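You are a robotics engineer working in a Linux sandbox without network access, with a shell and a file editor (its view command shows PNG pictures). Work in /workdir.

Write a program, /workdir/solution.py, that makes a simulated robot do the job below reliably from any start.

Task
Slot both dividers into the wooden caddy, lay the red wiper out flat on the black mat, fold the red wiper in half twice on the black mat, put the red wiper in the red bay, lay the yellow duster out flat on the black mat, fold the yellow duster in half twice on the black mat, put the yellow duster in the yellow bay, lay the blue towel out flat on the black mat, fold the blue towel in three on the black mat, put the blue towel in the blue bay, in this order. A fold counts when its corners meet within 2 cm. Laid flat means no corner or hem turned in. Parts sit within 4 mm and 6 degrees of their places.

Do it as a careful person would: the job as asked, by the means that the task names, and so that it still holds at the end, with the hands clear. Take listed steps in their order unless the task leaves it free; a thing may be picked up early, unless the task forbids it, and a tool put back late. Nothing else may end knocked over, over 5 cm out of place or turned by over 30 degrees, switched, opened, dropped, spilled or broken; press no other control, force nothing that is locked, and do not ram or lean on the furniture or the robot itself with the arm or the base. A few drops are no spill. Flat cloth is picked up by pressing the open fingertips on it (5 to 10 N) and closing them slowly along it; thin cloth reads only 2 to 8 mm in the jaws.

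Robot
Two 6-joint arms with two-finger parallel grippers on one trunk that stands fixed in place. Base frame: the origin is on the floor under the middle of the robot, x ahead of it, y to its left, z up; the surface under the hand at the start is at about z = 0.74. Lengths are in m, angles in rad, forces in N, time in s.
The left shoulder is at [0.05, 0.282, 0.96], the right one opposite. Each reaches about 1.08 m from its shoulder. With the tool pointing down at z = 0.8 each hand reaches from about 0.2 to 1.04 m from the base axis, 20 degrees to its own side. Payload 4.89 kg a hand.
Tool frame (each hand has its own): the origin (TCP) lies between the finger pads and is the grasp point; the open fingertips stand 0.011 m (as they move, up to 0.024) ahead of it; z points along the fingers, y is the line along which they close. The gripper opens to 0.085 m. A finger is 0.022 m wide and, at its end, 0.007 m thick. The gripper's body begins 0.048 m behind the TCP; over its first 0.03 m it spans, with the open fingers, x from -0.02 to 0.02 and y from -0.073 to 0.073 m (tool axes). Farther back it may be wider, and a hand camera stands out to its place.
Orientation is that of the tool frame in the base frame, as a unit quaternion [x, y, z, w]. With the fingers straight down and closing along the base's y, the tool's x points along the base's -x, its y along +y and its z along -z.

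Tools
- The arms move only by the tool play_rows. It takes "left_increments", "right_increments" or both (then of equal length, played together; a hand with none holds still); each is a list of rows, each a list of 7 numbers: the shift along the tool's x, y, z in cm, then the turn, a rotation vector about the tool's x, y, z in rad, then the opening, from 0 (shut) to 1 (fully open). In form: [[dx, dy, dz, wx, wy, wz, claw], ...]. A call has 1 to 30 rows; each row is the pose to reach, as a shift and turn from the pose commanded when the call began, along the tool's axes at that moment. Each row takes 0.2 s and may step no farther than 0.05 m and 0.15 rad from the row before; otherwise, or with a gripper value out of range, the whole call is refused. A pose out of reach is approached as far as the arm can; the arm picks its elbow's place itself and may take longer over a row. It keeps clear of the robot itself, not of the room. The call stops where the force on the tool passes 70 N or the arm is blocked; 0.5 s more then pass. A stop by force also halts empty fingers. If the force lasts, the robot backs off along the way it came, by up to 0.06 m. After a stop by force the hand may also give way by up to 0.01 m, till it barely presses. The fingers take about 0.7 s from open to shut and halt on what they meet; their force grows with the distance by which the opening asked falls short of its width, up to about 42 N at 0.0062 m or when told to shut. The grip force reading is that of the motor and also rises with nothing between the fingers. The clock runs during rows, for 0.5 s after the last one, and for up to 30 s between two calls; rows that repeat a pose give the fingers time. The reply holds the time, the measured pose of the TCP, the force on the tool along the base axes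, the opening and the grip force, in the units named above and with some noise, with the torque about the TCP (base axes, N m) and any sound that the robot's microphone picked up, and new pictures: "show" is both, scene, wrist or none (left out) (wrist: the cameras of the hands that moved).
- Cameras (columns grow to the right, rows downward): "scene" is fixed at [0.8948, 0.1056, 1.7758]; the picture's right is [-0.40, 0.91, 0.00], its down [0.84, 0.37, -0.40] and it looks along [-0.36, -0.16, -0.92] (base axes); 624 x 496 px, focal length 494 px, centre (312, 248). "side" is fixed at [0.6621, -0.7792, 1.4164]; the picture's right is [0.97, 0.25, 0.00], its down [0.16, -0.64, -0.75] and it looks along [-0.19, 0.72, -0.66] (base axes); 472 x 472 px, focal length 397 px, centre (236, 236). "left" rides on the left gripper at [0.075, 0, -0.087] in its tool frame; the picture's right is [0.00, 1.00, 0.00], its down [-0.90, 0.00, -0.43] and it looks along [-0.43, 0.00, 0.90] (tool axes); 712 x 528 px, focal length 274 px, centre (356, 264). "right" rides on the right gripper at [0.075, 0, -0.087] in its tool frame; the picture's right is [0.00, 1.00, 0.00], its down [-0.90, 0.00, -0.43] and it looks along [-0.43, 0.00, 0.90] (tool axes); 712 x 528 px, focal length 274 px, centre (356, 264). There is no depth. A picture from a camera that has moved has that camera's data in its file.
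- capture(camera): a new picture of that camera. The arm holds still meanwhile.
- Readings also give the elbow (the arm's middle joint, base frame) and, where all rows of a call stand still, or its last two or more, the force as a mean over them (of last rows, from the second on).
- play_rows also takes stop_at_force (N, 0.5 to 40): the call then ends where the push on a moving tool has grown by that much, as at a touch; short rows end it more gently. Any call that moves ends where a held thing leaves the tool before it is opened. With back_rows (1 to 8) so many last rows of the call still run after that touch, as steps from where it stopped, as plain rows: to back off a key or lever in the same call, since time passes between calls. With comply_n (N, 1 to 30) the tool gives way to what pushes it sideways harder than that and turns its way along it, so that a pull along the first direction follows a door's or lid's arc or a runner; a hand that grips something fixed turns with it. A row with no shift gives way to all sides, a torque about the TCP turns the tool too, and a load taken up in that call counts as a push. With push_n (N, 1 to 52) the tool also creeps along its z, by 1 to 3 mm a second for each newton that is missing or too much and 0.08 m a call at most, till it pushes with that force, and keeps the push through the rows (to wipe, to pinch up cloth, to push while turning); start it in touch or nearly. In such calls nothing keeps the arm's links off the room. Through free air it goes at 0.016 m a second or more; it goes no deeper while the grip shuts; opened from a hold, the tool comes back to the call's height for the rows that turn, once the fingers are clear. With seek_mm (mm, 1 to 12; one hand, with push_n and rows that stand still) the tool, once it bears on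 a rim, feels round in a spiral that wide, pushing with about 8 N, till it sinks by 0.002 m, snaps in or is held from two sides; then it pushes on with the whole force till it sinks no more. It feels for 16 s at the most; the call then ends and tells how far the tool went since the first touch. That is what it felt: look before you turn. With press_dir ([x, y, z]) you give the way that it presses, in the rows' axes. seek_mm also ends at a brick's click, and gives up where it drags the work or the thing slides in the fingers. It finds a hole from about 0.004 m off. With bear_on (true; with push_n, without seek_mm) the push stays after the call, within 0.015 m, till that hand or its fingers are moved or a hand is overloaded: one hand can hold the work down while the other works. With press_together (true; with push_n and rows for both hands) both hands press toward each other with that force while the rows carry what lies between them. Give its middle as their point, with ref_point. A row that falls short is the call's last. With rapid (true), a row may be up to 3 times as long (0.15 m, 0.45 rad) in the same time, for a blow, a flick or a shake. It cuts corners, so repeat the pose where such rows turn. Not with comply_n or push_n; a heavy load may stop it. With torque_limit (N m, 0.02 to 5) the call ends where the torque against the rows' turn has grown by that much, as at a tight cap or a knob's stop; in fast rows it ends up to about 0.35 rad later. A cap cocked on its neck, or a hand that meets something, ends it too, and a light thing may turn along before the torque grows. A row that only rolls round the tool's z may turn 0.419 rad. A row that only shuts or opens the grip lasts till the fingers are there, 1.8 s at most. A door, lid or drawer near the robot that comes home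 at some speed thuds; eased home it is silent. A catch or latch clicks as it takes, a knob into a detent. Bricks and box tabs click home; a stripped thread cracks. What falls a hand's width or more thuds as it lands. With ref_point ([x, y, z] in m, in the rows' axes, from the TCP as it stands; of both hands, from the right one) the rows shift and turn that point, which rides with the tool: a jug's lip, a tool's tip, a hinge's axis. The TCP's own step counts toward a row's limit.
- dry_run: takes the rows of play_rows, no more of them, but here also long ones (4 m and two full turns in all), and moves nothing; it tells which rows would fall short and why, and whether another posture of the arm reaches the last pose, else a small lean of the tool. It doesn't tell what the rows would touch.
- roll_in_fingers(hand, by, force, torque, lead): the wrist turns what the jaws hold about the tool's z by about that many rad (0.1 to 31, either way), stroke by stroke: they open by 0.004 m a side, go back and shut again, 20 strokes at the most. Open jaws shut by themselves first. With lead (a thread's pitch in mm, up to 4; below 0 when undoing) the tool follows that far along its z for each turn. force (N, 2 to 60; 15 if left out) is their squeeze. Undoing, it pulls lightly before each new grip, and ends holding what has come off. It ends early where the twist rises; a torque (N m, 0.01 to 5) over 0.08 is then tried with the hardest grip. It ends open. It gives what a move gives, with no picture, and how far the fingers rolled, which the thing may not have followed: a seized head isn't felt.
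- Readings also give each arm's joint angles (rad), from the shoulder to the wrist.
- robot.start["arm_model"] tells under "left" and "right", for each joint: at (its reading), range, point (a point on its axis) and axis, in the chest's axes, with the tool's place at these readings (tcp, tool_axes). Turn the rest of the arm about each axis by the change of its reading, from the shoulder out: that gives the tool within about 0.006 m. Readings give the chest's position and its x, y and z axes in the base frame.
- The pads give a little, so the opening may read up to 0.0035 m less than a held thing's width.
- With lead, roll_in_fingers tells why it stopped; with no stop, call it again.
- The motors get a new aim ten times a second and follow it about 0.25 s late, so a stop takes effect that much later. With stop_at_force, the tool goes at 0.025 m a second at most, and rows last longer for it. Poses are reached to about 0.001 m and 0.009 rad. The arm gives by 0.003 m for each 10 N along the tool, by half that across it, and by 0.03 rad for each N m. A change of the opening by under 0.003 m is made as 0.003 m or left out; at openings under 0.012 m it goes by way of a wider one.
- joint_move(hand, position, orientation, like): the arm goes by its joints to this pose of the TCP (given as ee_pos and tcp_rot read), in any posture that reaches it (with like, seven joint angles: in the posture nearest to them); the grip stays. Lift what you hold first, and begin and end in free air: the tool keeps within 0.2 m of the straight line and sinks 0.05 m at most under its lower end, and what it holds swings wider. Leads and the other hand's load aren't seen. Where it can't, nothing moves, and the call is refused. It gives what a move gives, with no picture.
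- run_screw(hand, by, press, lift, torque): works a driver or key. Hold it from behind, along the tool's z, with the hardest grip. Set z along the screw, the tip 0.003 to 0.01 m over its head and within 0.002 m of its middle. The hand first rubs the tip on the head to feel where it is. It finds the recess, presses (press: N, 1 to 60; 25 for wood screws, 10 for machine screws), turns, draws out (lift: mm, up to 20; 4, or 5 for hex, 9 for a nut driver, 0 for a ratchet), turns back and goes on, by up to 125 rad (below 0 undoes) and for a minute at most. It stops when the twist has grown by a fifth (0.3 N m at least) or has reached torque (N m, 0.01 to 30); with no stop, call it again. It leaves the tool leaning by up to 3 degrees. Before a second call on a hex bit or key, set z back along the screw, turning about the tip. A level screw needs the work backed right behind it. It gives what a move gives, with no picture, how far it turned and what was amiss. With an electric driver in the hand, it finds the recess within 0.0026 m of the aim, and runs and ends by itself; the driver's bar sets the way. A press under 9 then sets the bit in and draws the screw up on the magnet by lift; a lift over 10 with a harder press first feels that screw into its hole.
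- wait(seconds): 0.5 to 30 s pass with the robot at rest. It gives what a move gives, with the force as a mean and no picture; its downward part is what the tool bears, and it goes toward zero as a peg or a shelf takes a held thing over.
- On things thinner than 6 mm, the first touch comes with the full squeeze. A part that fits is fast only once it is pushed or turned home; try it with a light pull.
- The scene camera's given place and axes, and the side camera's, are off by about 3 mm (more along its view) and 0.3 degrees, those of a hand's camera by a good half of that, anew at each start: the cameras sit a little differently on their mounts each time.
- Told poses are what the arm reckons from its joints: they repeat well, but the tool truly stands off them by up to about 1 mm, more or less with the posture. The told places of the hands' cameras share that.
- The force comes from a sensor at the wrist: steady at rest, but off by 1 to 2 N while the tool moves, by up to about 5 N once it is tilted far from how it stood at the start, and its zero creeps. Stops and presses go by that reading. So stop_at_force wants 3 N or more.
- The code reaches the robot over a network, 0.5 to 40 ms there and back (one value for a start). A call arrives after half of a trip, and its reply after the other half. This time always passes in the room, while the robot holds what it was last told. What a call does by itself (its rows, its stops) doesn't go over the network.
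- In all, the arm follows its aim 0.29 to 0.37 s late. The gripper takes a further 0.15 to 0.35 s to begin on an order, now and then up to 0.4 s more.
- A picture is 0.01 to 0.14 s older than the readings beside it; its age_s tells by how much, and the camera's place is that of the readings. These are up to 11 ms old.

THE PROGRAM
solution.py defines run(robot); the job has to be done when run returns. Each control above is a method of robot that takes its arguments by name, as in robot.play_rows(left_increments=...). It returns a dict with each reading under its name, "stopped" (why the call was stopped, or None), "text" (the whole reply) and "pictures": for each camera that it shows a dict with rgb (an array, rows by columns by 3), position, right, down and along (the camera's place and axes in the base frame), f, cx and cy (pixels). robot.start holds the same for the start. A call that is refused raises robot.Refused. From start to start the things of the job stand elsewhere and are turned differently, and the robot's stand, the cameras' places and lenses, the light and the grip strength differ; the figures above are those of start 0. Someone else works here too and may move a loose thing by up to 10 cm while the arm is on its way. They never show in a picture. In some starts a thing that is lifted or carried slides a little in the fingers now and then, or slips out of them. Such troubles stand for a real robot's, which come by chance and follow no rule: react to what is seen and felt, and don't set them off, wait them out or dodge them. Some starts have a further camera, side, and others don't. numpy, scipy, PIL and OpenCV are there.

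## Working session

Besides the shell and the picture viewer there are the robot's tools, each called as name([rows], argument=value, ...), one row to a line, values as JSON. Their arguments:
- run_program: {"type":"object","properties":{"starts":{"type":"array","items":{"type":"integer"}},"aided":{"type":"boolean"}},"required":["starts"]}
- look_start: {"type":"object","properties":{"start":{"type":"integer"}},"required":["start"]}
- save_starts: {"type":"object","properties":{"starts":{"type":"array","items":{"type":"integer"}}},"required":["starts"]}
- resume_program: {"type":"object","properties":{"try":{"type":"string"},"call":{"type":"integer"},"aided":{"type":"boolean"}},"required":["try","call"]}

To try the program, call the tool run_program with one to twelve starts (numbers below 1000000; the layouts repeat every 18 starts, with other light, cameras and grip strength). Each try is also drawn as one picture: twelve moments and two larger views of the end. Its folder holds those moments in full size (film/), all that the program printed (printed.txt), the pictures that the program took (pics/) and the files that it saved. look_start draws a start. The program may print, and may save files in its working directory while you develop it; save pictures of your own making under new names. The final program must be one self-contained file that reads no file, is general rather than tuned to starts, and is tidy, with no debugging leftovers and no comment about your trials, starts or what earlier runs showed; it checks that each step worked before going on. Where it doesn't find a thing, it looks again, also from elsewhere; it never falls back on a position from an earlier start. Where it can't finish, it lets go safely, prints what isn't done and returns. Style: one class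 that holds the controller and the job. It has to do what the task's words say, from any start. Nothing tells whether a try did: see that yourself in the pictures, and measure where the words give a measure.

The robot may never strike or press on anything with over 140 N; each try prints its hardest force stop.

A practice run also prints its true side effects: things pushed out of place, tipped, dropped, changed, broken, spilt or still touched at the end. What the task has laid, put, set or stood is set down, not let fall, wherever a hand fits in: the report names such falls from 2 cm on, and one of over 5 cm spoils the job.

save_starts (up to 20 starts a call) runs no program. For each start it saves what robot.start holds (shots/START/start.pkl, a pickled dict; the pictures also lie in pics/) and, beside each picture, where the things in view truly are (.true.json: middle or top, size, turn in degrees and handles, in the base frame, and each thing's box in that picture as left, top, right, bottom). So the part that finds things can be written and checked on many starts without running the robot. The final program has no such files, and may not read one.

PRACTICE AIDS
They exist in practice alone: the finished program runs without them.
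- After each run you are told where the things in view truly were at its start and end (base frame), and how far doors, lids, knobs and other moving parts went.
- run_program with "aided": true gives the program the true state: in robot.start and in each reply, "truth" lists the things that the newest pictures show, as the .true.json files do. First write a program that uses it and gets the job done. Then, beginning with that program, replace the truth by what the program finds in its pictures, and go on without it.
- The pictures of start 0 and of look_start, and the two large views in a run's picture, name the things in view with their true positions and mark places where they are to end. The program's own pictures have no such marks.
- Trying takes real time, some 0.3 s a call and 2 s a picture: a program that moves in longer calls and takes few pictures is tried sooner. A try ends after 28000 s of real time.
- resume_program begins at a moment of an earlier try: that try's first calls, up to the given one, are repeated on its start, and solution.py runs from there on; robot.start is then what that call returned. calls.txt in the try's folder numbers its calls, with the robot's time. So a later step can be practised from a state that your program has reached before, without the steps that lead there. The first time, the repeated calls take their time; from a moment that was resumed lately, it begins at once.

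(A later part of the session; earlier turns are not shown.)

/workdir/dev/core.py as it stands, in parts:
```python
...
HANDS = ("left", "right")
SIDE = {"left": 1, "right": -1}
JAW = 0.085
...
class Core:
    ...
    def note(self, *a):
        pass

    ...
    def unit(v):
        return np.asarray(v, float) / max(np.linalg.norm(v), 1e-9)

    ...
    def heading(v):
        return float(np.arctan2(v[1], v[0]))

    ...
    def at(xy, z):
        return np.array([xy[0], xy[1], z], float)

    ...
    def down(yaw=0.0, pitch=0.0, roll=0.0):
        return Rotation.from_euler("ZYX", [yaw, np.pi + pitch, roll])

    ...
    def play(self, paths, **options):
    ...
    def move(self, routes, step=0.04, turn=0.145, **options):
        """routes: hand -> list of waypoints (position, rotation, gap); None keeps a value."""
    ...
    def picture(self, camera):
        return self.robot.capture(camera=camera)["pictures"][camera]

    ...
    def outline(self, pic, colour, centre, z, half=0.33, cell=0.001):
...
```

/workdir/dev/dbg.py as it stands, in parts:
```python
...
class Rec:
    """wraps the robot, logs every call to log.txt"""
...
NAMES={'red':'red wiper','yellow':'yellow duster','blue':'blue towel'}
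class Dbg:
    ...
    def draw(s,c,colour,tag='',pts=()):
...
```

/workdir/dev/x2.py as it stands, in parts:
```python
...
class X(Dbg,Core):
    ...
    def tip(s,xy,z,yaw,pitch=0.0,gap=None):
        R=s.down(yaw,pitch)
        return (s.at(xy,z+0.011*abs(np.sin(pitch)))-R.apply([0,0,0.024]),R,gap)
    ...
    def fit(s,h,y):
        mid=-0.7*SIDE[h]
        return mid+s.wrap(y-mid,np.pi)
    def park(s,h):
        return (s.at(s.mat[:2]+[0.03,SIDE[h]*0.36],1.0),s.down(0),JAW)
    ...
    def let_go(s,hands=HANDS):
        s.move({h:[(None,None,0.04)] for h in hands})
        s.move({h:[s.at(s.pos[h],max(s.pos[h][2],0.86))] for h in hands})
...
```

```bash
cd /workdir && cat dev/core.py dev/dbg.py
```

```text
import cv2
import numpy as np
from scipy import ndimage
from scipy.spatial.transform import Rotation

HANDS = ("left", "right")
SIDE = {"left": 1, "right": -1}
JAW = 0.085
CAMERA = np.array([0.075, 0.0, -0.087])
UP = np.array([0.0, 0.0, 1.0])


class Core:
    def __init__(self, robot):
        self.robot = robot
        self.state = dict(robot.start)
        self.pos, self.rot, self.gap, self.unsure = {}, {}, {}, set()
        for hand in HANDS:
            self.pos[hand], self.rot[hand] = self.measured(hand)
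            self.gap[hand] = 0.0 if self.opening(hand) < 0.012 else min(JAW, self.opening(hand))

    def note(self, *a):
        pass

    # ---- geometry
    @staticmethod
    def unit(v):
        return np.asarray(v, float) / max(np.linalg.norm(v), 1e-9)

    @staticmethod
    def heading(v):
        return float(np.arctan2(v[1], v[0]))

    @staticmethod
    def toward(angle):
        return np.array([np.cos(angle), np.sin(angle)])

    @staticmethod
    def wrap(angle, period=2 * np.pi):
        return (angle + period / 2) % period - period / 2

    @staticmethod
    def at(xy, z):
        return np.array([xy[0], xy[1], z], float)

    @staticmethod
    def down(yaw=0.0, pitch=0.0, roll=0.0):
        return Rotation.from_euler("ZYX", [yaw, np.pi + pitch, roll])

    def yaw(self, rot):
        return self.wrap(self.heading(rot.apply([0, 1, 0])) - np.pi / 2)

    @staticmethod
    def spin(angle):
        return Rotation.from_rotvec(UP * angle)

    def easy_yaw(self, hand, pos):
        reach = np.asarray(pos[:2]) - [0.06, 0.42 * SIDE[hand]]
        return self.heading(reach) + SIDE[hand] * np.arcsin(min(1.0, 0.127 / np.linalg.norm(reach)))

    def unwound(self, hand, pos, yaw):
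        middle = self.easy_yaw(hand, pos)
        return middle + self.wrap(yaw - middle)

    # ---- motion
    def measured(self, hand):
        return np.array(self.state[hand + "_ee_pos"]), Rotation.from_quat(self.state[hand + "_tcp_rot"])

    def opening(self, hand):
        return self.state[hand + "_opening"]

    def force(self, hand):
        return np.array(self.state[hand + "_wrist_force"])

    def play(self, paths, **options):
        count = max(len(p) for p in paths.values())
        paths = {h: list(p) + [p[-1]] * (count - len(p)) for h, p in paths.items()}
        for first in range(0, count, 30):
            rows = {}
            for hand, path in paths.items():
                back = self.rot[hand].inv()
                rows[hand + "_increments"] = [
                    [*(100 * back.apply(p - self.pos[hand])).tolist(), *(back * r).as_rotvec().tolist(), float(np.clip(g / JAW, 0, 1))]
                    for p, r, g in path[first:first + 30]]
            reply = self.robot.play_rows(**rows, **options)
            self.state.update(reply)
            for hand, path in paths.items():
                before = self.rot[hand]
                self.pos[hand], self.rot[hand], self.gap[hand] = path[min(first + 30, count) - 1]
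                pos, rot = self.measured(hand)
                loose = reply["stopped"] or "push_n" in options or "comply_n" in options
                if loose or hand in self.unsure or np.linalg.norm(pos - self.pos[hand]) > 0.003:
                    self.pos[hand] = pos
                if (rot * self.rot[hand].inv()).magnitude() > 0.03:
                    self.rot[hand] = rot
                (self.unsure.add if loose else self.unsure.discard)(hand)
            if reply["stopped"]:
                break
        return reply

    def move(self, routes, step=0.04, turn=0.145, **options):
        """routes: hand -> list of waypoints (position, rotation, gap); None keeps a value."""
        paths = {hand: [] for hand in routes}
        now = {hand: (self.pos[hand], self.rot[hand], self.gap[hand]) for hand in routes}
        for leg in range(max(len(r) for r in routes.values())):
            goal, turns, count = {}, {}, 1
            for hand, route in routes.items():
                point = route[min(leg, len(route) - 1)]
                point = point if isinstance(point, tuple) else (point,)
                point += (None,) * (3 - len(point))
                p, r, g = (old if new is None else new for old, new in zip(now[hand], point))
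                goal[hand] = (np.asarray(p, float), r, g)
                p0, r0, _ = now[hand]
                y0, y1 = self.unwound(hand, p0, self.yaw(r0)), self.unwound(hand, p, self.yaw(r))
                lean = ((self.spin(y1 - y0) * r0).inv() * r).as_rotvec()
                turns[hand] = (y1 - y0, lean)
                count = max(count, np.linalg.norm(p - p0) / step, (abs(y1 - y0) + np.linalg.norm(lean)) / turn)
            count = int(np.ceil(count))
            for hand in routes:
                (p0, r0, _), (p1, _, g), (angle, lean) = now[hand], goal[hand], turns[hand]
                paths[hand] += [(p0 + (p1 - p0) * f, self.spin(angle * f) * r0 * Rotation.from_rotvec(lean * f), g)
                                for f in np.arange(1, count + 1) / count]
            now = goal
        return self.play(paths, **options)

    def go(self, hand, pos=None, rot=None, gap=None, **options):
        return self.move({hand: [(pos, rot, gap)]}, **options)

    # ---- vision
    def picture(self, camera):
        return self.robot.capture(camera=camera)["pictures"][camera]

    @staticmethod
    def project(pic, points):
        d = np.asarray(points, float) - pic["position"]
        depth = np.maximum(d @ pic["along"], 1e-6)
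        return np.stack([pic["cx"] + pic["f"] * (d @ pic["right"]) / depth - 0.5,
                         pic["cy"] + pic["f"] * (d @ pic["down"]) / depth - 0.5], -1)

    def top_view(self, pic, centre, z, half, cell, image=None):
        ticks = np.arange(-half, half + cell / 2, cell)
        grid = np.stack(np.broadcast_arrays(centre[0] + ticks[:, None], centre[1] + ticks[None, :], z), -1)
        uv = self.project(pic, grid).astype(np.float32)
        return cv2.remap(pic["rgb"] if image is None else image, uv[..., 0], uv[..., 1], cv2.INTER_LINEAR)

    @staticmethod
    def colour_mask(rgb, colour):
        h, s, v = cv2.split(cv2.cvtColor(rgb.astype(np.float32) / 255, cv2.COLOR_RGB2HSV))
        hue, width, sat = {"red": (2, 15, 0.42), "yellow": (47, 11, 0.45), "blue": (216, 16, 0.38)}[colour]
        return (np.abs((h - hue + 180) % 360 - 180) < width) & (s > sat) & (v > 0.1)

    def outline(self, pic, colour, centre, z, half=0.33, cell=0.001):
        view = self.top_view(pic, centre, z, half, cell)
        mask = self.colour_mask(cv2.GaussianBlur(view, (0, 0), 0.8), colour)
        ys = centre[1] - half + cell * np.arange(mask.shape[1]); xs = centre[0] - half + cell * np.arange(mask.shape[1])
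        mask &= ~((ys[None, :] < self.mat[1] - 0.186) & (xs[:, None] < self.mat[0] + 0.28))
        mask = cv2.morphologyEx(mask.astype(np.uint8), cv2.MORPH_CLOSE, np.ones((3, 3), np.uint8))
        contours = [c[:, 0, ::-1] * cell + np.asarray(centre[:2]) - half
                    for c in cv2.findContours(mask, cv2.RETR_EXTERNAL, cv2.CHAIN_APPROX_NONE)[0]
                    if cv2.contourArea(c) * cell ** 2 > 0.002]
        self.view = (view, np.asarray(centre[:2]) - half, cell)
        if not contours:
            return None
        c = min(contours, key=lambda c: np.linalg.norm(c.mean(0) - centre[:2]))
        c = ndimage.gaussian_filter1d(c, 1.0, axis=0, mode="wrap")
        c = np.vstack([c, c[:1]])
        run = np.r_[0, np.cumsum(np.linalg.norm(np.diff(c, axis=0), axis=1))]
        s = np.arange(0, run[-1], 0.001)
        c = np.stack([np.interp(s, run, c[:, 0]), np.interp(s, run, c[:, 1])], 1)
        return c if self.area(c) > 0 else c[::-1]

    @staticmethod
    def area(c):
        return 0.5 * float(np.sum(c[:, 0] * np.roll(c[:, 1], -1) - c[:, 1] * np.roll(c[:, 0], -1)))

    def corners(self, c, arm=25):
        n = len(c)
        a, b = c - np.roll(c, 10, 0), np.roll(c, -10, 0) - c
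        bend = np.arctan2(a[:, 0] * b[:, 1] - a[:, 1] * b[:, 0], np.sum(a * b, 1))
        found = []
        for i in np.flatnonzero((bend > 0.6) & (bend == ndimage.maximum_filter1d(bend, 21, mode="wrap"))):
            sides = []
            for way in (-1, 1):
                pts = c[(i + way * np.arange(4, arm)) % n]
                mid = pts.mean(0)
                d = np.linalg.svd(pts - mid)[2][0]
                d = d * np.sign(d @ (pts[-1] - pts[0]))
                length = arm
                for k in range(10, n // 2, 3):
                    q = c[(i + way * np.arange(2, k)) % n]
                    t = self.unit(q[-1] - q[0])
                    if np.abs((q - q[0]) @ [-t[1], t[0]]).max() > 0.002 + 0.00003 * k:
                        break
                    length = k
                sides.append((mid, d, length / 1000))
            (m0, d0, l0), (m1, d1, l1) = sides
            angle = np.arccos(np.clip(d0 @ d1, -1, 1))
            tip = m0 + d0 * np.linalg.lstsq(np.stack([d0, -d1], 1), m1 - m0, rcond=None)[0][0]
            found.append(dict(index=i, point=c[i], inward=self.unit(d0 + d1), angle=np.degrees(angle),
                              blunt=np.linalg.norm(tip - c[i]), runs=(l0, l1), sides=(d0, d1)))
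        return found

import pickle, time
class Rec:
    """wraps the robot, logs every call to log.txt"""
    def __init__(s, r):
        s.r=r; s.start=r.start; s.Refused=r.Refused; s.f=open('log.txt','w'); s.n=0; s.T={}; s.take(r.start); s.clock=r.start.get('clock',0)
    def take(s,rep):
        for x in rep.get('truth') or []: s.T[x['name']]=x
    def log(s,*a):
        print(*a,file=s.f,flush=True)
    def __getattr__(s,name):
        def call(**kw):
            t=time.time()
            try: rep=getattr(s.r,name)(**kw)
            except Exception as e:
                s.log('REFUSED',name,e); raise
            s.n+=1; s.take(rep); s.clock=rep.get('clock',s.clock)
            o={k:v for k,v in kw.items() if 'incre' not in k}
            line=f"#{s.n} {s.clock:.1f} {name if name!='play_rows' else ''}{o if o else ''}"
            for h in ('left','right'):
                if (h+'_increments' in kw or name=='wait' or kw.get('hand')==h) and h+'_ee_pos' in rep:
                    line+=f" | {h[0].upper()} {rep[h+'_ee_pos']} F{rep[h+'_wrist_force']} o{rep[h+'_opening']*1000:.1f} g{rep[h+'_gripper_force']} j6 {rep[h+'_joint angles'][6]}"
            if rep.get('stopped'): line+=' STOP '+str(rep['stopped'])[:160]
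            extra=[l for l in rep.get('text','').split('\n') if not l.startswith(('clock','left_','right_','chest','left joints','right joints','stopped in'))]
            if extra and name!='capture': line+=' TXT '+' / '.join(extra)[:300]
            s.log(line)
            for c,p in (rep.get('pictures') or {}).items():
                q=dict(p); q['rgb']=cv2.imencode('.png',p['rgb'])[1]
                pickle.dump({'pic':q,'truth':rep.get('truth')},open(f'c{s.n:03d}_{c}.pkl','wb'))
            return rep
        return call
NAMES={'red':'red wiper','yellow':'yellow duster','blue':'blue towel'}
class Dbg:
    def note(s,*a):
        s.robot.log('  *',*[np.round(x,4).tolist() if isinstance(x,(np.ndarray,float)) else x for x in a])
    def draw(s,c,colour,tag='',pts=()):
        view,o,cell=s.view; im=np.ascontiguousarray(view[...,::-1]); P=lambda p:tuple(int(round(x)) for x in ((np.array(p[:2])-o)/cell)[::-1])
        t=s.robot.T.get(NAMES[colour])
        if c is not None:
            for p in c[::3]: im[min(P(p)[1],im.shape[0]-1),min(P(p)[0],im.shape[1]-1)]=(255,255,255)
            for k in s.corners(c):
                cv2.putText(im,f"{k['angle']:.0f}/{k['blunt']*1000:.0f}",P(k['point']-k['inward']*0.02-[0,0.02]),0,0.45,(0,255,0),1,cv2.LINE_AA)
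            tag+=f' A{s.area(c)*1e4:.0f}'
        if t:
            for i,p in enumerate(t['own_corners']):
                cv2.circle(im,P(p),3,(255,255,0),-1); cv2.putText(im,str(i),P(p),0,0.5,(255,255,0),1,cv2.LINE_AA)
            tag+=f" o{t['lies_open']}"
            s.note('truth',{k:v for k,v in t.items() if k not in('box','corners','name')})
        for p in pts: cv2.circle(im,P(p),5,(255,0,255),2)
        cv2.putText(im,f"{s.robot.n} {tag}",(5,40),0,0.65,(0,255,255),2,cv2.LINE_AA)
        cv2.imwrite(f'v{s.robot.n:03d}.jpg',im)
STARTS=[[0.5426, 0.2492, 1.0047], [0.5435, 0.1382, 1.0821], [0.6012, 0.3192, 1.0434], [0.5409, 0.1473, 1.0404], [0.5166, 0.2174, 1.0913], [0.6286, 0.2641, 1.0818], [0.6659, 0.305, 1.0062], [0.5519, 0.0977, 1.0902], [0.6188, 0.2939, 1.0737], [0.5923, 0.3202, 1.0646], [0.6824, 0.3433, 1.0726], [0.5719, 0.2745, 1.0612], [0.5277, 0.1916, 1.0394], [0.5976, 0.3557, 0.9914], [0.5326, 0.1744, 1.0662], [0.5139, 0.2244, 1.0403], [0.658, 0.2508, 1.086], [0.598, 0.4542, 1.0277]]
def startno(robot): return int(np.argmin(np.linalg.norm(np.array(STARTS)-robot.start['left_ee_pos'],axis=1)))
```

```bash
cd /workdir && cat dev/x2.py dev/x4.py dev/e12.py
```

```text
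SIDE={'left':1,'right':-1}; OTHER={'left':'right','right':'left'}; L=0.255
class X(Dbg,Core):
    var='A'; relz=0.012
    def tip(s,xy,z,yaw,pitch=0.0,gap=None):
        R=s.down(yaw,pitch)
        return (s.at(xy,z+0.011*abs(np.sin(pitch)))-R.apply([0,0,0.024]),R,gap)
    def wrist(s,h,pos,rot):
        base=np.array([0.06,SIDE[h]*0.42,0.96]); z=rot.apply(UP); w=pos-0.242*z
        rho=np.linalg.norm((w-base)[:2]); a=s.heading(w-base)-SIDE[h]*np.arcsin(min(1,0.127/rho))
        n=s.at(s.toward(a+np.pi/2),0); w2=w-0.1*s.unit(np.cross(z,n)); w1=w2-SIDE[h]*0.127*n
        return w,w2,w1,0.81-np.linalg.norm(w1-base)
    def clearance(s,poses):
        B=[]
        for h,(pos,rot,*_) in poses.items():
            w,w2,w1,_=s.wrist(h,pos,rot)
            b=[(pos+rot.apply(p),r) for p,r in(((0,0.05,-0.055),0.025),((0,-0.05,-0.055),0.025),((0.075,0,-0.095),0.028),((-0.04,0,-0.12),0.03),((0,0,-0.12),0.045),((0,0,-0.18),0.045))]
            B.append(b+[(w,0.055),(w2,0.055),(w2+0.3*(w2-w),0.05),(w1,0.06)])
        return min(np.linalg.norm(p-q)-r-t for p,r in B[0] for q,t in B[1])
    def fit(s,h,y):
        mid=-0.7*SIDE[h]
        return mid+s.wrap(y-mid,np.pi)
    def park(s,h):
        return (s.at(s.mat[:2]+[0.03,SIDE[h]*0.36],1.0),s.down(0),JAW)
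    def pinch(s,grips,z,gap=0.045,F=6,n=5):
        s.move({h:[s.tip(p,z+0.07,y,t,gap),s.tip(p,z+0.004,y,t)] for h,(p,y,t,_) in grips.items()})
        o={}; h0=list(grips)[0]
        if grips[h0][2]: o['press_dir']=s.rot[h0].inv().apply(-UP).tolist()
        s.play({h:[(s.pos[h]+s.at(g[3],0)*f,s.rot[h],gap*(1-f)) for f in [0,0,0,0,*np.linspace(0,1,n+1)[1:],1]] for h,g in grips.items()},push_n=F,**o)
        s.move({h:[s.pos[h]+UP*0.025] for h in grips})
        ok=all(s.opening(h)>0.0012 for h in grips)
        s.note('PINCH',s.var,[s.opening(h) for h in grips])
        return ok
    def let_go(s,hands=HANDS):
        s.move({h:[(None,None,0.04)] for h in hands})
        s.move({h:[s.at(s.pos[h],max(s.pos[h][2],0.86))] for h in hands})
    def look(s,colour,tag=''):
        s.move({'left':[(s.at(s.mat[:2]+[-0.02,0],s.mat[2]+0.36),s.down(0),JAW)],'right':[s.park('right')]})
        c=s.outline(s.picture('left'),colour,s.mat,s.mat[2]+0.002); s.draw(c,colour,tag); return c
    def first(s,colour,c,z):
        mid=c.mean(0); best=None
        for k in s.corners(c):
            u=s.unit(k['inward']+s.unit(mid-k['point'])); p=k['point']+u*0.036
            for t in(0,0.15,0.3,0.45,0.6):
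                y=s.fit('left',s.heading(u)) if not t else s.heading(p-[0.06,0.42])
                if s.wrist('left',*s.tip(p,z+0.07,y,-t)[:2])[3]>0: break
            else: continue
            sc=np.linalg.norm(k['point']-mid)-0.1*t-3*min(k['blunt'],0.01)-0.0005*abs(k['angle']-85)
            if best is None or sc>best[0]: best=(sc,p,y,-t)
        _,p,y,t=best
        if not s.pinch({'left':(p,y,t,(0,0))},z,0.05):
            s.let_go(['left']); return False
        s.go('left',s.pos['left']+s.at(s.unit(s.mat[:2]-p)*0.06,0.15))
        return True
    def trail(s,h,colour,off):
        sg=SIDE[h]; o=OTHER[h]; m=s.mat
        s.move({h:[(m+[0,-sg*0.2,0.37],s.down(-sg*np.pi/2))],o:[(m+[0,-sg*0.5,0.3],s.down(0),JAW)]})
        s.move({h:[m+[0,-sg*0.02,0.25],m+[0,sg*0.2,0.07]],o:[(None,),(m+[0,-sg*0.1,0.25],)]},step=0.03)
        if s.opening(h)<0.0008: return False
        c=s.outline(s.picture(o),colour,m,m[2]+0.002)
        i=np.argmin(sg*c[:,1]); ks=s.corners(c); k=min(ks,key=lambda k:np.linalg.norm(k['point']-c[i]))
        p=k['point']+k['inward']*0.034
        if off:
            j=int(np.argmax(k['runs'])); p=p+k['sides'][j]*min(off,max(0,k['runs'][j]-0.04))
        s.draw(c,colour,'trail',[p])
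        return s.pinch({o:(p,s.fit(o,s.heading(k['inward'])),0,(0,0))},m[2])
    def stretch_lay(s,colour,d,yaws,way):
        m=s.mat; x0=-0.16 if way>0 else 0.22
        W=lambda d,path:{h:[s.tip(m[:2]+[x,SIDE[h]*d/2],m[2]+z,yaws[h]) for x,z in path] for h in HANDS}
        d=max(d,0.165)
        s.move(W(d,[(0,0.2),(x0,0.28)])); pull=lambda:s.force('right')[1]-s.force('left')[1]
        f0=min(pull(),1.0)
        while d<0.33 and pull()-f0<2.0:
            d+=0.01; s.move(W(d,[(x0,0.28)]))
        s.note('span',d,pull(),f0)
        s.picture('side'); s.note('hang',s.robot.T[NAMES[colour]]['own_corners'])
        d-=0.006
        H=0.235 if d<0.24 else 0.2
        s.move(W(d,[(x0+way*0.01,H+0.01),(x0+way*0.09,H-0.04),(way*0.08,0.03),(way*0.11,s.relz)]),step=0.02)
        s.let_go()
    def pairs(s,c):
        ks=[k for k in s.corners(c) if k['angle']<135]; n=len(c); out=[]
        for a in ks:
            for b in ks:
                run=(b['index']-a['index'])%n/1000; d=np.linalg.norm(a['point']-b['point'])
                if a is b or not 0.19<d<L+0.015 or run>L+0.06: continue
                cost=abs(d-L)*100+(run-d)*50+sum(min(k['blunt'],0.01)*150+abs(k['angle']-88)/25 for k in(a,b))
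                way=1 if b['point'][1]>a['point'][1] else -1
                ends=dict(zip(HANDS,(b,a) if way>0 else (a,b)))
                e=s.unit(ends['left']['point']-ends['right']['point']); turn=np.pi/2-s.heading(e)
                grips={}; yaws={}
                for h,k in ends.items():
                    final=s.heading([-way,-SIDE[h]]); u=s.unit(s.toward(final-turn)+k['inward']*2)
                    if s.var=='A': y=s.heading(u); p=k['point']+u*0.033; sh=u*0.0-SIDE[h]*e*0.012
                    else: y=s.heading(u)+np.pi/2; p=k['point']+u*0.0195; sh=u*0.02
                    y=s.fit(h,y+turn/2)-turn/2
                    grips[h]=(p,y,0,sh); yaws[h]=y+turn
                if s.clearance({h:s.tip(g[0]+g[3],0.745,g[1]) for h,g in grips.items()})<0.01: continue
                out.append((cost+(0.7 if way>0 else 0),grips,yaws,way))
        return sorted(out,key=lambda o:o[0])
    def unfold_once(s,colour,c,twice,z):
        if not s.first(colour,c,z): return False
        if not s.trail('left',colour,0 if twice else 0.05): s.let_go(); return True
        if twice:
            s.let_go(['left'])
            if not s.trail('right',colour,0.05): s.let_go(); return True
        d=np.linalg.norm(s.pos['left']-s.pos['right'])
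        s.stretch_lay(colour,d-0.02,{h:np.pi/2*np.sign(s.yaw(s.rot[h])) for h in HANDS},1)
        return True
    def unfold(s,colour,rounds,twice=False,stop=None):
        r=s.robot
        s.move({h:[s.park(h)] for h in HANDS})
        for i in range(3):
            cen=np.array(r.T[NAMES[colour]]['centre'])[:2]
            s.go('left',s.at([min(cen[0]-0.02,0.76),cen[1]],1.0),s.down(0),JAW)
            c=s.outline(s.picture('left'),colour,cen,0.748); s.draw(c,colour)
            if s.unfold_once(colour,c,twice,0.742): break
        for i in range(rounds):
            c=s.look(colour,s.var)
            if stop and stop(c): return c
            ps=s.pairs(c)
            s.note('pairs',[round(p[0],1) for p in ps])
            if ps and ps[0][0]<9:
                _,grips,yaws,way=ps[0]; s.draw(c,colour,s.var+f' {ps[0][0]:.1f}',[g[0] for g in grips.values()])
                if not s.pinch(grips,s.mat[2]): s.let_go(); continue
                s.stretch_lay(colour,np.linalg.norm(s.pos['left']-s.pos['right'])-0.015,yaws,way)
            else: s.unfold_once(colour,c,False,s.mat[2])
        return s.look(colour,s.var)
import itertools
class Z(X):
    var='A'; svar='A'; g0=0.035; shake=False; last=()
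    def grip(s,point,u,var,final,pitch=0.0):
        return dict(p=np.array(point),u=s.heading(u),off=0 if var=='A' else np.pi/2,final=final,pitch=pitch)
    def options(s,h,g,end):
        out=[]
        for k in range(-3,4):
            y0=g['u']+g['off']+k*np.pi; t=s.wrap(g['final']-g['u'])
            for t in (t,t-np.sign(t)*2*np.pi):
                if abs(y0-s.easy_yaw(h,g['p']))<2.9 and abs(t)<4 and all(abs(y0+t-s.easy_yaw(h,e))<2.95 for e in end):
                    out.append((abs(t)+0.3*abs(y0-s.easy_yaw(h,g['p'])),y0,y0+t))
        return sorted(out)
    def plan(s,grips,d):
        m=s.mat; ends={h:[m[:2]+[x,SIDE[h]*d/2] for x in(-0.15,0.2)] for h in grips}; best=None
        for combo in itertools.product(*[s.options(h,grips[h],ends[h]) for h in HANDS]):
            gap=min(s.clearance({h:s.tip(grips[h]['p']*(1-f)+f*(m[:2]+[0,SIDE[h]*d/2]),0.745+0.2*f,o[1]*(1-f)+f*o[2]) for h,o in zip(HANDS,combo)}) for f in np.linspace(0,1,7))
            cost=sum(o[0] for o in combo)
            if gap>0.02 and (best is None or cost<best[0]): best=(cost,combo)
        if best is None: return None
        for h,o in zip(HANDS,best[1]): grips[h]['y0'],grips[h]['y1']=o[1:]
        return best[0]
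    def pinch(s,grips,z,gap=None,F=6):
        gap=gap or s.g0; s.G=grips
        s.move({h:[s.tip(g['p'],z+0.07,g['y0'],g['pitch'],gap),s.tip(g['p'],z+0.005,g['y0'],g['pitch'])] for h,g in grips.items()})
        o={}; h0=list(grips)[0]
        if grips[h0]['pitch']: o['press_dir']=s.rot[h0].inv().apply(-UP).tolist()
        sh=lambda g:s.at(s.toward(g['u'])*gap*0.45*(len(grips)>1 or g['off']>0),0)
        s.play({h:[(s.pos[h]+sh(g)*f,s.rot[h],gap*(1-f)) for f in [0,0,0,0,.25,.5,.75,1,1]] for h,g in grips.items()},push_n=F,**o)
        s.move({h:[s.pos[h]+UP*0.025] for h in grips})
        s.note('PINCH',s.colour,[s.opening(h) for h in grips]); s.ops=' '.join(f'{s.opening(h)*1000:.1f}' for h in grips)
        return all(s.opening(h)>0.0006 for h in grips)
    def release(s,gap=None):
        gap=gap or s.g0; G=s.G
        sh=lambda g:s.at(-s.toward(g['final'])*gap*0.45*(len(G)>1 or g['off']>0),0)
        s.play({h:[(s.pos[h]+sh(g)*min(f,1),s.rot[h],gap*f) for f in [0,0,0,0,.25,.5,.75,1,1.25,1.25]] for h,g in G.items()},push_n=5)
        s.last=[s.pos[h][:2] for h in G]
        s.move({h:[s.at(s.pos[h],0.84)] for h in G})
    def jiggle(s,hands):
        if s.shake: s.play({h:[(s.pos[h]+UP*z,s.rot[h],0) for z in(0.12,0,0.12,0,0.12,0,0)] for h in hands},rapid=True)
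    def single(s,k,z,gap=None):
        m=s.mat; h='left'; gap=gap or s.g0
        g=s.grip(k['point']+k['inward']*(0.013+gap/2),k['inward'],s.svar,-np.pi/2)
        ends=[m[:2]+[-0.04,y] for y in(-0.17,0.2)]
        for t in(0,0.15,0.3,0.45,0.6):
            y=s.heading(g['p']-[0.06,0.42])
            if s.wrist(h,*s.tip(g['p'],z+0.07,y,-t)[:2])[3]>0: break
        if t: g.update(pitch=-t,y0=y,y1=-np.pi/2)
        else:
            o=s.options(h,g,ends)
            if not o: g['off']=np.pi/2-g['off']; o=s.options(h,g,ends)
            g['y0'],g['y1']=o[0][1:]
        if not s.pinch({h:g},z,gap): s.let_go([h]); return
        T=lambda y,z:s.tip(m[:2]+[-0.04,y],m[2]+z,g['y1'])
        s.move({h:[s.pos[h]+s.at(s.unit(m[:2]-g['p'])*0.08,0.17),T(-0.16,0.36)]})
        s.jiggle([h])
        s.move({h:[T(0.0,0.22),T(0.17,0.03),T(0.205,0.006)]},step=0.03)
        s.release(gap)
    def dual(s,grips,way,dmax,H,yc):
        m=s.mat
        if not s.pinch(grips,m[2]):
            for g in grips.values(): g['final']=g['u']
            s.move({h:[s.pos[h]-UP*0.017] for h in grips}); s.release(); s.last=(); return
        d=max(0.165,np.linalg.norm(s.pos['left']-s.pos['right'])-0.01)
        x0=-0.17 if way>0 else 0.22
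        W=lambda d,path:{h:[s.tip(m[:2]+[x,SIDE[h]*d/2+yc],m[2]+z,grips[h]['y1']) for x,z in path] for h in HANDS}
        r=s.move(W(d,[(0,0.2),(x0,0.28),(x0,0.28),(x0,0.28)])); pull=lambda:s.force('right')[1]-s.force('left')[1]
        f0=min(pull(),0.5); fs=[round(float(pull()),1)]
        while d<dmax and pull()-f0<1.5 and not r['stopped']:
            d+=0.008; r=s.move(W(d,[(x0,0.28)]*2)); fs.append(round(float(pull()),1))
        s.note('span',d,fs); s.ops+=f' d{d*1000:.0f}'
        d-=0.008
        s.move(W(d,[(x0,0.28)])); s.jiggle(HANDS)
        s.move(W(d,[(x0+way*0.01,H+0.02),(x0+way*0.09,H-0.04),(way*0.07,0.03),(way*0.095,0.006)]),step=0.025)
        s.release()
    def true_corners(s,c):
        T=np.array(s.robot.T[NAMES[s.colour]]['own_corners'])[:,:2]; out=[]
        for k in s.corners(c):
            d=np.sort(np.linalg.norm(T-k['point'],axis=1))
            k['true']=d[0]<0.008 and d[1]>0.04
            k['q']=(0 if k['true'] else 4)+abs(k['angle']-88)/15+20*max(0,0.06-min(k['runs']))
            out.append(k)
        return out
    def step(s,c,z):
        ks=s.true_corners(c); n=len(c); m=s.mat; acts=[]
        for a,b in itertools.permutations([k for k in ks if k['q']<2.2],2):
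            run=(b['index']-a['index'])%n/1000; d=np.linalg.norm(a['point']-b['point'])
            if not 0.17<d<0.295 or run>n/2000 or z<m[2]: continue
            way=1 if b['point'][1]>a['point'][1] else -1
            grips={h:s.grip(k['point']+k['inward']*0.031,k['inward'],s.var,s.heading([-way,-SIDE[h]])) for h,k in zip(HANDS,(b,a) if way>0 else (a,b))}
            cost=s.plan(grips,0.18)
            if cost is None: continue
            held=sum(np.linalg.norm(k['point']-p)<0.05 for k in(a,b) for p in s.last)
            acts.append((a['q']+b['q']+(run-d)*20+0.1*cost+held,grips,way))
        if acts:
            _,grips,way=min(acts,key=lambda a:a[0]); s.draw(c,s.colour,s.ops+' P',[g['p'] for g in grips.values()])
            return s.dual(grips,way,0.32,0.235,0.01)
        for a,b in itertools.permutations(ks,2):
            if np.linalg.norm(a['point']-b['point'])<0.31 or b['q']>2.2: continue
            for j in(0,1):
                if not 0.065<b['runs'][j]: continue
                pb=b['point']+b['sides'][j]*min(b['runs'][j]-0.025,0.13)+b['sides'][1-j]*0.022
                pa=a['point']+a['inward']*0.031; e=s.unit(pb-pa)
                lefty=pa[1]>pb[1]; nrm=np.array([e[1],-e[0]])*(-1 if lefty else 1)
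                way=1 if (pb-b['point'])@nrm>0 else -1
                grips={h:s.grip(p,u,'B',-SIDE[h]*np.pi/2) for h,(p,u) in zip(HANDS,((pa,e),(pb,-e)) if lefty else ((pb,-e),(pa,e)))}
                if s.plan(grips,0.22) is not None: acts.append((-b['runs'][j]+0.01*a['q'],grips,way))
        if acts and s.did!='D':
            s.did='D'
            _,grips,way=min(acts,key=lambda a:a[0]); s.draw(c,s.colour,s.ops+' D',[g['p'] for g in grips.values()])
            return s.dual(grips,way,0.32,0.2,0.03)
        s.did='S'; mid=c.mean(0)
        k=min(ks,key=lambda k:k['q']-15*np.linalg.norm(k['point']-mid)+3*sum(np.linalg.norm(k['point']-p)<0.05 for p in s.last)+20*max(0,np.linalg.norm(k['point']-[0.06,0.42])-0.93))
        s.draw(c,s.colour,s.ops+' S',[k['point']+k['inward']*0.03]); s.single(k,z)
    def unfold(s,colour,rounds):
        r=s.robot; s.colour=colour; s.ops=''; s.did=''
        s.move({h:[s.park(h)] for h in HANDS})
        for i in range(rounds):
            cen=np.array(r.T[NAMES[colour]]['centre'])[:2]; z=s.mat[2]
            if i: s.move({'left':[(s.at(s.mat[:2]+[-0.02,0.02],s.mat[2]+0.33),s.down(0),JAW)],'right':[s.park('right')]}); pic=s.picture('left'); cen=np.array(r.T[NAMES[colour]]['centre'])[:2]
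            if np.abs(cen-s.mat[:2]).max()>0.18:
                s.go('left',s.at([min(cen[0]-0.02,0.76),cen[1]],1.0),s.down(0),JAW); z=0.742
                c=s.outline(s.picture('left'),colour,cen,0.743)
            else: c=s.outline(pic,colour,s.mat[:2]+[0,0.03],s.mat[2]+0.002)
            if r.T[NAMES[colour]]['lies_open']>0.97 or i==rounds-1: s.draw(c,colour,s.ops); return c
            s.step(c,z)
def run(robot):
    k=startno(robot); r=Rec(robot); s=Z(r); s.mat=m=np.array(r.T['black mat']['top'])
    colour,ci,var={5:('blue',3,'B'),2:('blue',2,'A'),1:('yellow',2,'A'),4:('yellow',3,'B'),3:('red',0,'A'),6:('yellow',3,'B')}[k]; s.colour=colour; h='left'; z=0.741
    s.move({h:[s.park(h)] for h in HANDS})
    T=r.T[NAMES[colour]]; cen=np.array(T['centre'])[:2]
    s.go('left',s.at([min(cen[0]-0.02,0.76),cen[1]],1.0),s.down(0),JAW)
    c=s.outline(s.picture('left'),colour,cen,0.743)
    kk=min(s.corners(c),key=lambda q:np.linalg.norm(q['point']-T['own_corners'][ci][:2]))
    g=s.grip(kk['point']+kk['inward']*0.03,kk['inward'],var,-np.pi/2)
    for t in(0,0.15,0.3,0.45,0.6):
        y=s.heading(g['p']-[0.06,0.42])
        if s.wrist(h,*s.tip(g['p'],z+0.07,y,-t)[:2])[3]>0: break
    if t: g.update(pitch=-t,y0=y,y1=-np.pi/2)
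    else: g['y0'],g['y1']=s.options(h,g,[m])[0][1:]
    s.pinch({h:g},z,0.036)
    P=lambda y,z,a,x=-0.02:s.tip(m[:2]+[x,y],m[2]+z,g['y1']+a,0,0.0)
    s.move({h:[s.pos[h]+s.at(s.unit(m[:2]-g['p'])*0.08,0.17),P(0.05,0.42,0)]})
    s.go('right',m+[-0.02,-0.17,0.2],s.down(-np.pi/2,1.8),JAW)
    for a in(0,1.57):
        s.move({h:[P(0.05,0.42,a)]*3}); im=s.picture('right')['rgb'][:,92:620,::-1]; im=cv2.copyMakeBorder(cv2.resize(im,(441,441)),110,110,110,110,0); cv2.imwrite(f'v{r.n:03d}.jpg',im); s.note('hang',(np.array(r.T[NAMES[colour]]['own_corners'])-s.pos[h]))
    def see(tag):
        s.go('right',m+[0,-0.08,0.3],s.down(0),step=0.049)
        c=s.outline(s.picture('right'),colour,m[:2]+[0,0.03],m[2]+0.002); s.draw(c,colour,tag)
    def up(y,a,z=0.37): s.move({h:[P(y,z,a)],'right':[(m+[0,-0.42,0.3],s.down(0))]},step=0.049)
    for a in(0,1.57,3.14):
        up(-0.17,a); s.move({h:[P(-0.02,0.28,a),P(0.19,0.04,a),P(0.22,0.03,a)]},step=0.04); see(f'slow{a}')
    for a in(3.14,1.57,0):
        up(0.12,a,0.35); s.play({h:[P(y,z,a) for y,z in((0,0.35),(-0.14,0.35),(-0.02,0.28),(0.08,0.18),(0.17,0.08),(0.22,0.03))]},rapid=True); see(f'fling{a}')
    up(0,0); s.move({h:[P(0,0.12,0),P(0.17,0.04,0)]},step=0.04); see('heap')
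```

View /workdir/start0/pics/000_scene.png

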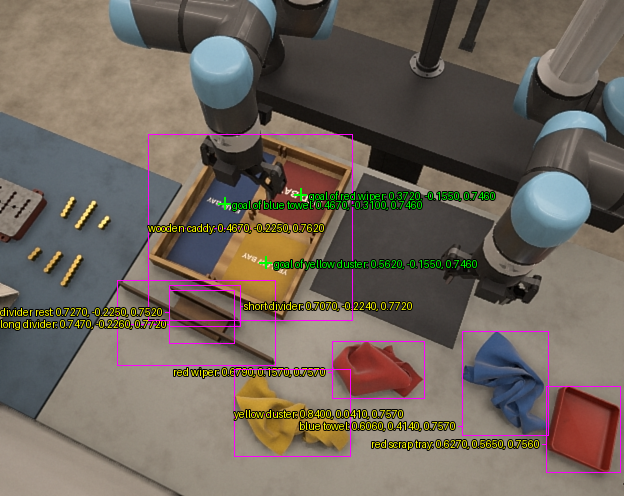

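```bash
cd /workdir && cat dev/rows.py dev/show.py dev/zoom.py dev/mont.py; ls runs | tail -30; python3 -c "
import json
for t in json.load(open('shots/0/pics/000_scene.true.json')) if isinstance(json.load(open('shots/0/pics/000_scene.true.json')),list) else json.load(open('shots/0/pics/000_scene.true.json')).items(): print(t)"
```

```text
import sys,glob,cv2,numpy as np
sys.path.insert(0,'/workdir/dev')
from mont import mont
a=sys.argv[1].split(':'); runs=sorted(glob.glob('/workdir/runs/'+a[0]+'*'),key=lambda r:int(r.split('start')[1])); runs=[r for r in runs if len(a)<2 or r.split('start')[1] in a[1].split(',')]; n=int(sys.argv[2]); skip=int(sys.argv[3]) if len(sys.argv)>3 else 0
ims=[]
for r in runs:
    f=sorted(glob.glob(r+'/v*.jpg')); f=f[skip:skip+n] if skip>=0 else f[-n:]
    row=[]
    for x in f:
        im=cv2.imread(x); c=im[110:-110,110:-110].copy(); c[:32]=im[18:50,:c.shape[1]]; row.append(c)
    ims+=row+[np.zeros((9,9,3),np.uint8)]*(n-len(f))
mont(ims,'/workdir/dev/m.png',n,min(300,1980//n),min(300,1980//n))
import sys,glob,os,re,pickle,cv2,numpy as np
sys.path.insert(0,'/workdir/dev')
from mont import mont
# show.py run cols width [from to] [kinds]
run=sorted(glob.glob('/workdir/runs/'+sys.argv[1]))[-1]
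lo,hi=(int(sys.argv[4]),int(sys.argv[5])) if len(sys.argv)>5 else (0,9999)
only=sys.argv[6] if len(sys.argv)>6 else ''
ims=[]
for f in sorted(glob.glob(run+'/c*.pkl')):
    n=int(re.search(r'/c(\d+)_',f).group(1))
    if not lo<=n<=hi: continue
    v=f'{run}/v{n:03d}.jpg'
    if os.path.exists(v) and only!='raw': ims.append(cv2.imread(v)[90:-90,90:-90].copy())
    elif only!='v': ims.append(cv2.imdecode(pickle.load(open(f,'rb'))['pic']['rgb'],1)[...,::-1].copy())
    else: continue
    h,w=ims[-1].shape[:2]
    if w>h and only!='raw': ims[-1]=ims[-1][:,(w-h)//2:(w+h)//2].copy()
    cv2.putText(ims[-1],os.path.basename(f)[1:-4],(5,25),0,0.8,(0,255,0),2,cv2.LINE_AA)
mont(ims,'/workdir/dev/m.png',int(sys.argv[2]),int(sys.argv[3]),int(sys.argv[3]) if only!='raw' else None)
import sys,pickle,cv2,numpy as np,glob
sys.path.insert(0,'/workdir/dev')
from mont import mont
from core import Core
C=Core.__new__(Core)
def ld(f):
    d=pickle.load(open(f,'rb')); p=d['pic']; p['rgb']=cv2.imdecode(p['rgb'],1); return p,{t['name']:t for t in d['truth'] or []}
if __name__=='__main__':
    ims=[]
    for a in sys.argv[2:]:
        run,n,name=a.split(':'); p,T=ld(glob.glob(f'/workdir/runs/{run}/c{int(n):03d}_*.pkl')[0]); t=[v for k,v in T.items() if k.startswith(name) and 'own_corners' in v][0]
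        cen=np.array(t['centre']); im=C.top_view(p,cen,0.7455,0.17,0.0005)[...,::-1].copy()
        for i,q in enumerate(t['own_corners']):
            P=tuple(int(x) for x in ((np.array(q[:2])-cen[:2]+0.17)/0.0005)[::-1]); cv2.circle(im,P,2,(255,255,0),-1); cv2.putText(im,f'{i} {q[2]}',P,0,0.5,(255,255,255),1)
        ims.append(im)
    mont(ims,'/workdir/dev/m.png',int(sys.argv[1]),660,660)
import sys,cv2,numpy as np,glob,os
def mont(files,out,cols=3,w=640,h=None):
    ims=[]
    for f in files:
        im=cv2.imread(f) if isinstance(f,str) else f
        hh=h or int(w*528/712)
        s=min(w/im.shape[1],hh/im.shape[0])
        r=cv2.resize(im,None,fx=s,fy=s,interpolation=cv2.INTER_AREA if s<1 else cv2.INTER_CUBIC)[:hh,:w]
        c=np.zeros((hh,w,3),np.uint8); c[:r.shape[0],:r.shape[1]]=r
        if isinstance(f,str): cv2.putText(c,os.path.basename(f)[:-4],(4,16),0,0.5,(0,255,0),1,cv2.LINE_AA)
        ims.append(c)
    while len(ims)%cols: ims.append(np.zeros_like(ims[0]))
    cv2.imwrite(out,np.vstack([np.hstack(ims[i:i+cols]) for i in range(0,len(ims),cols)]))
if __name__=='__main__':
    mont(sys.argv[3:],"/workdir/dev/m.png",int(sys.argv[1]),int(sys.argv[2]),int(sys.argv[2]) if sys.argv[3].endswith("jpg") else None)
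010_start2
010_start3
010_start4
010_start5
010_start6
010_start7
010_start8
010_start9
011_start0
011_start1
011_start2
011_start3
011_start4
011_start5
011_start8
012_start0
012_start1
012_start11
012_start2
012_start3
012_start4
012_start5
012_start6
012_start7
012_start9
013_start1
013_start2
013_start3
013_start4
013_start5
('time_s', 0.0)
('things', [{'name': 'long divider', 'centre': [0.747, -0.226, 0.772], 'size': [0.372, 0.006, 0.048], 'yaw': -93.0, 'tilt': 0, 'foot_top_z': [0.748, 0.796], 'box': [117, 280, 275, 365]}, {'name': 'short divider', 'centre': [0.707, -0.224, 0.772], 'size': [0.163, 0.006, 0.048], 'yaw': -93.0, 'tilt': 0, 'foot_top_z': [0.748, 0.796], 'box': [169, 285, 240, 326]}, {'name': 'red wiper', 'centre': [0.679, 0.157, 0.757], 'corners': [[0.621, 0.17, 0.747], [0.666, 0.085, 0.763], [0.745, 0.12, 0.752], [0.66, 0.254, 0.741]], 'top_z': 0.79, 'own_corners': [[0.66, 0.254, 0.741], [0.626, 0.16, 0.741], [0.69, 0.133, 0.756], [0.663, 0.202, 0.76]], 'lies_open': 0.22, 'box': [332, 341, 424, 398]}, {'name': 'black mat', 'top': [0.412, 0.125, 0.744], 'size': [0.33, 0.33], 'yaw': -90.0}, {'name': 'red bay', 'top': [0.372, -0.155, 0.746], 'size': [0.162, 0.178], 'yaw': -90.0}, {'name': 'yellow duster', 'centre': [0.84, 0.041, 0.757], 'corners': [[0.777, -0.064, 0.741], [0.849, -0.085, 0.754], [0.856, 0.148, 0.744], [0.823, 0.154, 0.744]], 'top_z': 0.784, 'own_corners': [[0.856, 0.148, 0.744], [0.843, 0.069, 0.741], [0.777, -0.064, 0.741], [0.908, 0.047, 0.741]], 'lies_open': 0.27, 'box': [234, 369, 350, 456]}, {'name': 'yellow bay', 'top': [0.562, -0.155, 0.746], 'size': [0.162, 0.178], 'yaw': -90.0}, {'name': 'blue towel', 'centre': [0.606, 0.414, 0.757], 'corners': [[0.5, 0.364, 0.741], [0.626, 0.324, 0.741], [0.682, 0.466, 0.743], [0.655, 0.506, 0.751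]], 'top_z': 0.789, 'own_corners': [[0.647, 0.501, 0.741], [0.653, 0.398, 0.741], [0.601, 0.326, 0.741], [0.5, 0.364, 0.741]], 'lies_open': 0.27, 'box': [462, 331, 548, 435]}, {'name': 'blue bay', 'top': [0.467, -0.31, 0.746], 'size': [0.13, 0.368], 'yaw': -90.0}, {'name': 'wooden caddy', 'centre': [0.467, -0.225, 0.762], 'size': [0.324, 0.394, 0.044], 'yaw': -90.0, 'tilt': 0, 'foot_top_z': [0.74, 0.784], 'box': [148, 134, 352, 320]}, {'name': 'divider rest', 'centre': [0.727, -0.225, 0.752], 'size': [0.12, 0.064, 0.024], 'yaw': -93.0, 'tilt': 0, 'foot_top_z': [0.74, 0.764], 'box': [169, 290, 234, 343]}, {'name': 'red scrap tray', 'centre': [0.627, 0.565, 0.756], 'size': [0.11, 0.13, 0.032], 'yaw': -90.0, 'tilt': 0, 'foot_top_z': [0.74, 0.772], 'box': [546, 386, 620, 472]}])
```

```bash
cd /workdir && ls runs/012_start5 runs/012_start1 | tr '\n' ' '; sed -n '28,32p' runs/012_start5/calls.txt | cut -c1-200; sed -n '47,51p' runs/012_start1/calls.txt | cut -c1-200; python3 dev/zoom.py 2 012_start5:30:blue 012_start1:49:yellow
```

```text
runs/012_start1: c003_left.pkl c012_left.pkl c021_left.pkl c037_left.pkl c049_left.pkl c062_left.pkl c073_left.pkl c084_left.pkl c095_left.pkl calls.txt film film.png log.txt pics printed.txt solution.py v003.jpg v012.jpg v021.jpg v037.jpg v049.jpg v062.jpg v073.jpg v084.jpg v095.jpg  runs/012_start5: c003_left.pkl c012_left.pkl c030_left.pkl c041_left.pkl c055_left.pkl c064_left.pkl c075_left.pkl c084_left.pkl c093_left.pkl calls.txt film film.png log.txt pics printed.txt solution.py v003.jpg v012.jpg v030.jpg v041.jpg v055.jpg v064.jpg v075.jpg v084.jpg v093.jpg 28 57.7 s play_rows
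29 61.8 s play_rows
30 61.8 s capture
31 64.6 s play_rows
32 67.9 s play_rows
47 103.2 s play_rows
48 107.2 s play_rows
49 107.2 s capture
50 111.5 s play_rows
51 113.9 s play_rows
```

View /workdir/dev/m.png

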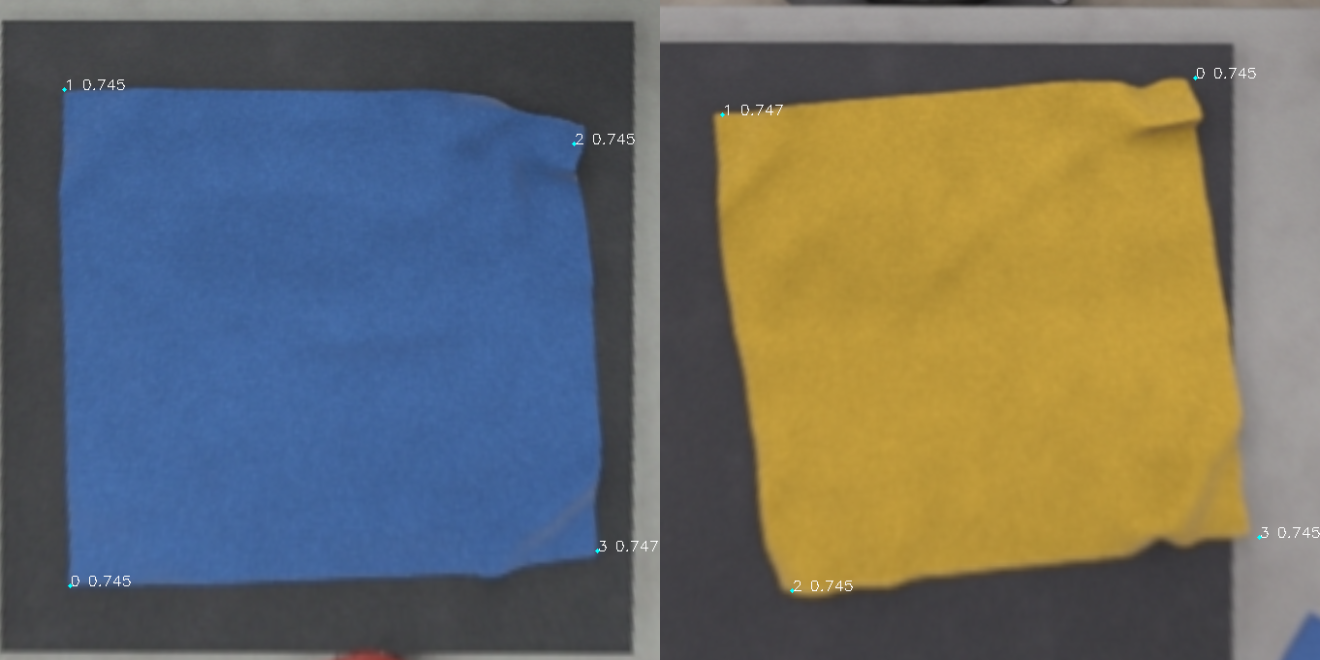

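```bash
cd /workdir && cat > dev/e13.py <<'EOF'
class W(Z):
    def see(s,tag=''):
        s.move({'left':[(s.at(s.mat[:2]+[-0.02,0.0],s.mat[2]+0.27),s.down(0),JAW)],'right':[s.park('right')]},step=0.049)
        c=s.outline(s.picture('left'),s.colour,s.mat,s.mat[2]+0.002); s.draw(c,s.colour,tag); return c
    def TC(s): return np.array(s.robot.T[NAMES[s.colour]]['own_corners'])[:,:2]
    def spread(s,A,B,length,F,gap=0.0):
        z=s.mat[2]; P=dict(zip(HANDS,(A,B) if A[1]>B[1] else (B,A))); u=s.unit(P['left']-P['right'])
        Y={h:s.fit(h,s.heading(u)+np.pi/2) for h in HANDS}
        s.move({h:[s.tip(P[h],z+0.07,Y[h],0,gap),s.tip(P[h],z+0.005,Y[h])] for h in HANDS})
        s.play({h:[(s.pos[h]+s.at(u*SIDE[h]*length*f,0),s.rot[h],gap) for f in [0,0,0,0,0,*np.linspace(0,1,9)[1:]]] for h in HANDS},push_n=F)
        s.move({h:[s.at(s.pos[h],0.83)] for h in HANDS})
def run(robot):
    r=Rec(robot); s=W(r); s.colour='blue'; s.picture('left'); s.mat=m=np.array(r.T['black mat']['top']); z=m[2]
    T=s.TC(); mid=T.mean(0); I=lambda i,d:T[i]+s.unit(mid-T[i])*d
    s.spread(I(3,0.022),I(1,0.05),0.03,4); s.see('spread31')
    T=s.TC(); s.spread(I(2,0.022),I(0,0.05),0.03,4); s.see('spread20')
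    T=s.TC(); mid=T.mean(0)
    a,b=(T[2]+T[3])/2,(T[0]+T[1])/2; u=s.unit(a-b); y=s.heading(u)
    P={'left':a-u*0.03,'right':b+u*0.03}; Y={'left':y-np.pi,'right':y}
    s.move({h:[s.tip(P[h],z+0.07,Y[h],0,0.04),s.tip(P[h],z+0.005,Y[h])] for h in HANDS})
    s.play({h:[(s.pos[h],s.rot[h],0.04*(1-f)) for f in [0,0,0,0,.25,.5,.75,1,1]] for h in HANDS},push_n=6)
    d=np.linalg.norm(P['left']-P['right'])
    Wp=lambda path:{h:[s.tip(m[:2]+[x,SIDE[h]*d/2],z+zz,-SIDE[h]*np.pi/2) for x,zz in path] for h in HANDS}
    s.move(Wp([(0,0.16)]),step=0.025); s.picture('scene'); s.note(r.T[NAMES['blue']])
    s.move(Wp([(0.0,0.125),(0.04,0.09),(0.11,0.03),(0.135,0.008)]),step=0.02)
    s.let_go(); s.see('fold1')
EOF
cat dev/core.py dev/dbg.py dev/x2.py dev/x4.py dev/e13.py > solution.py
```

```text
(no output)
```

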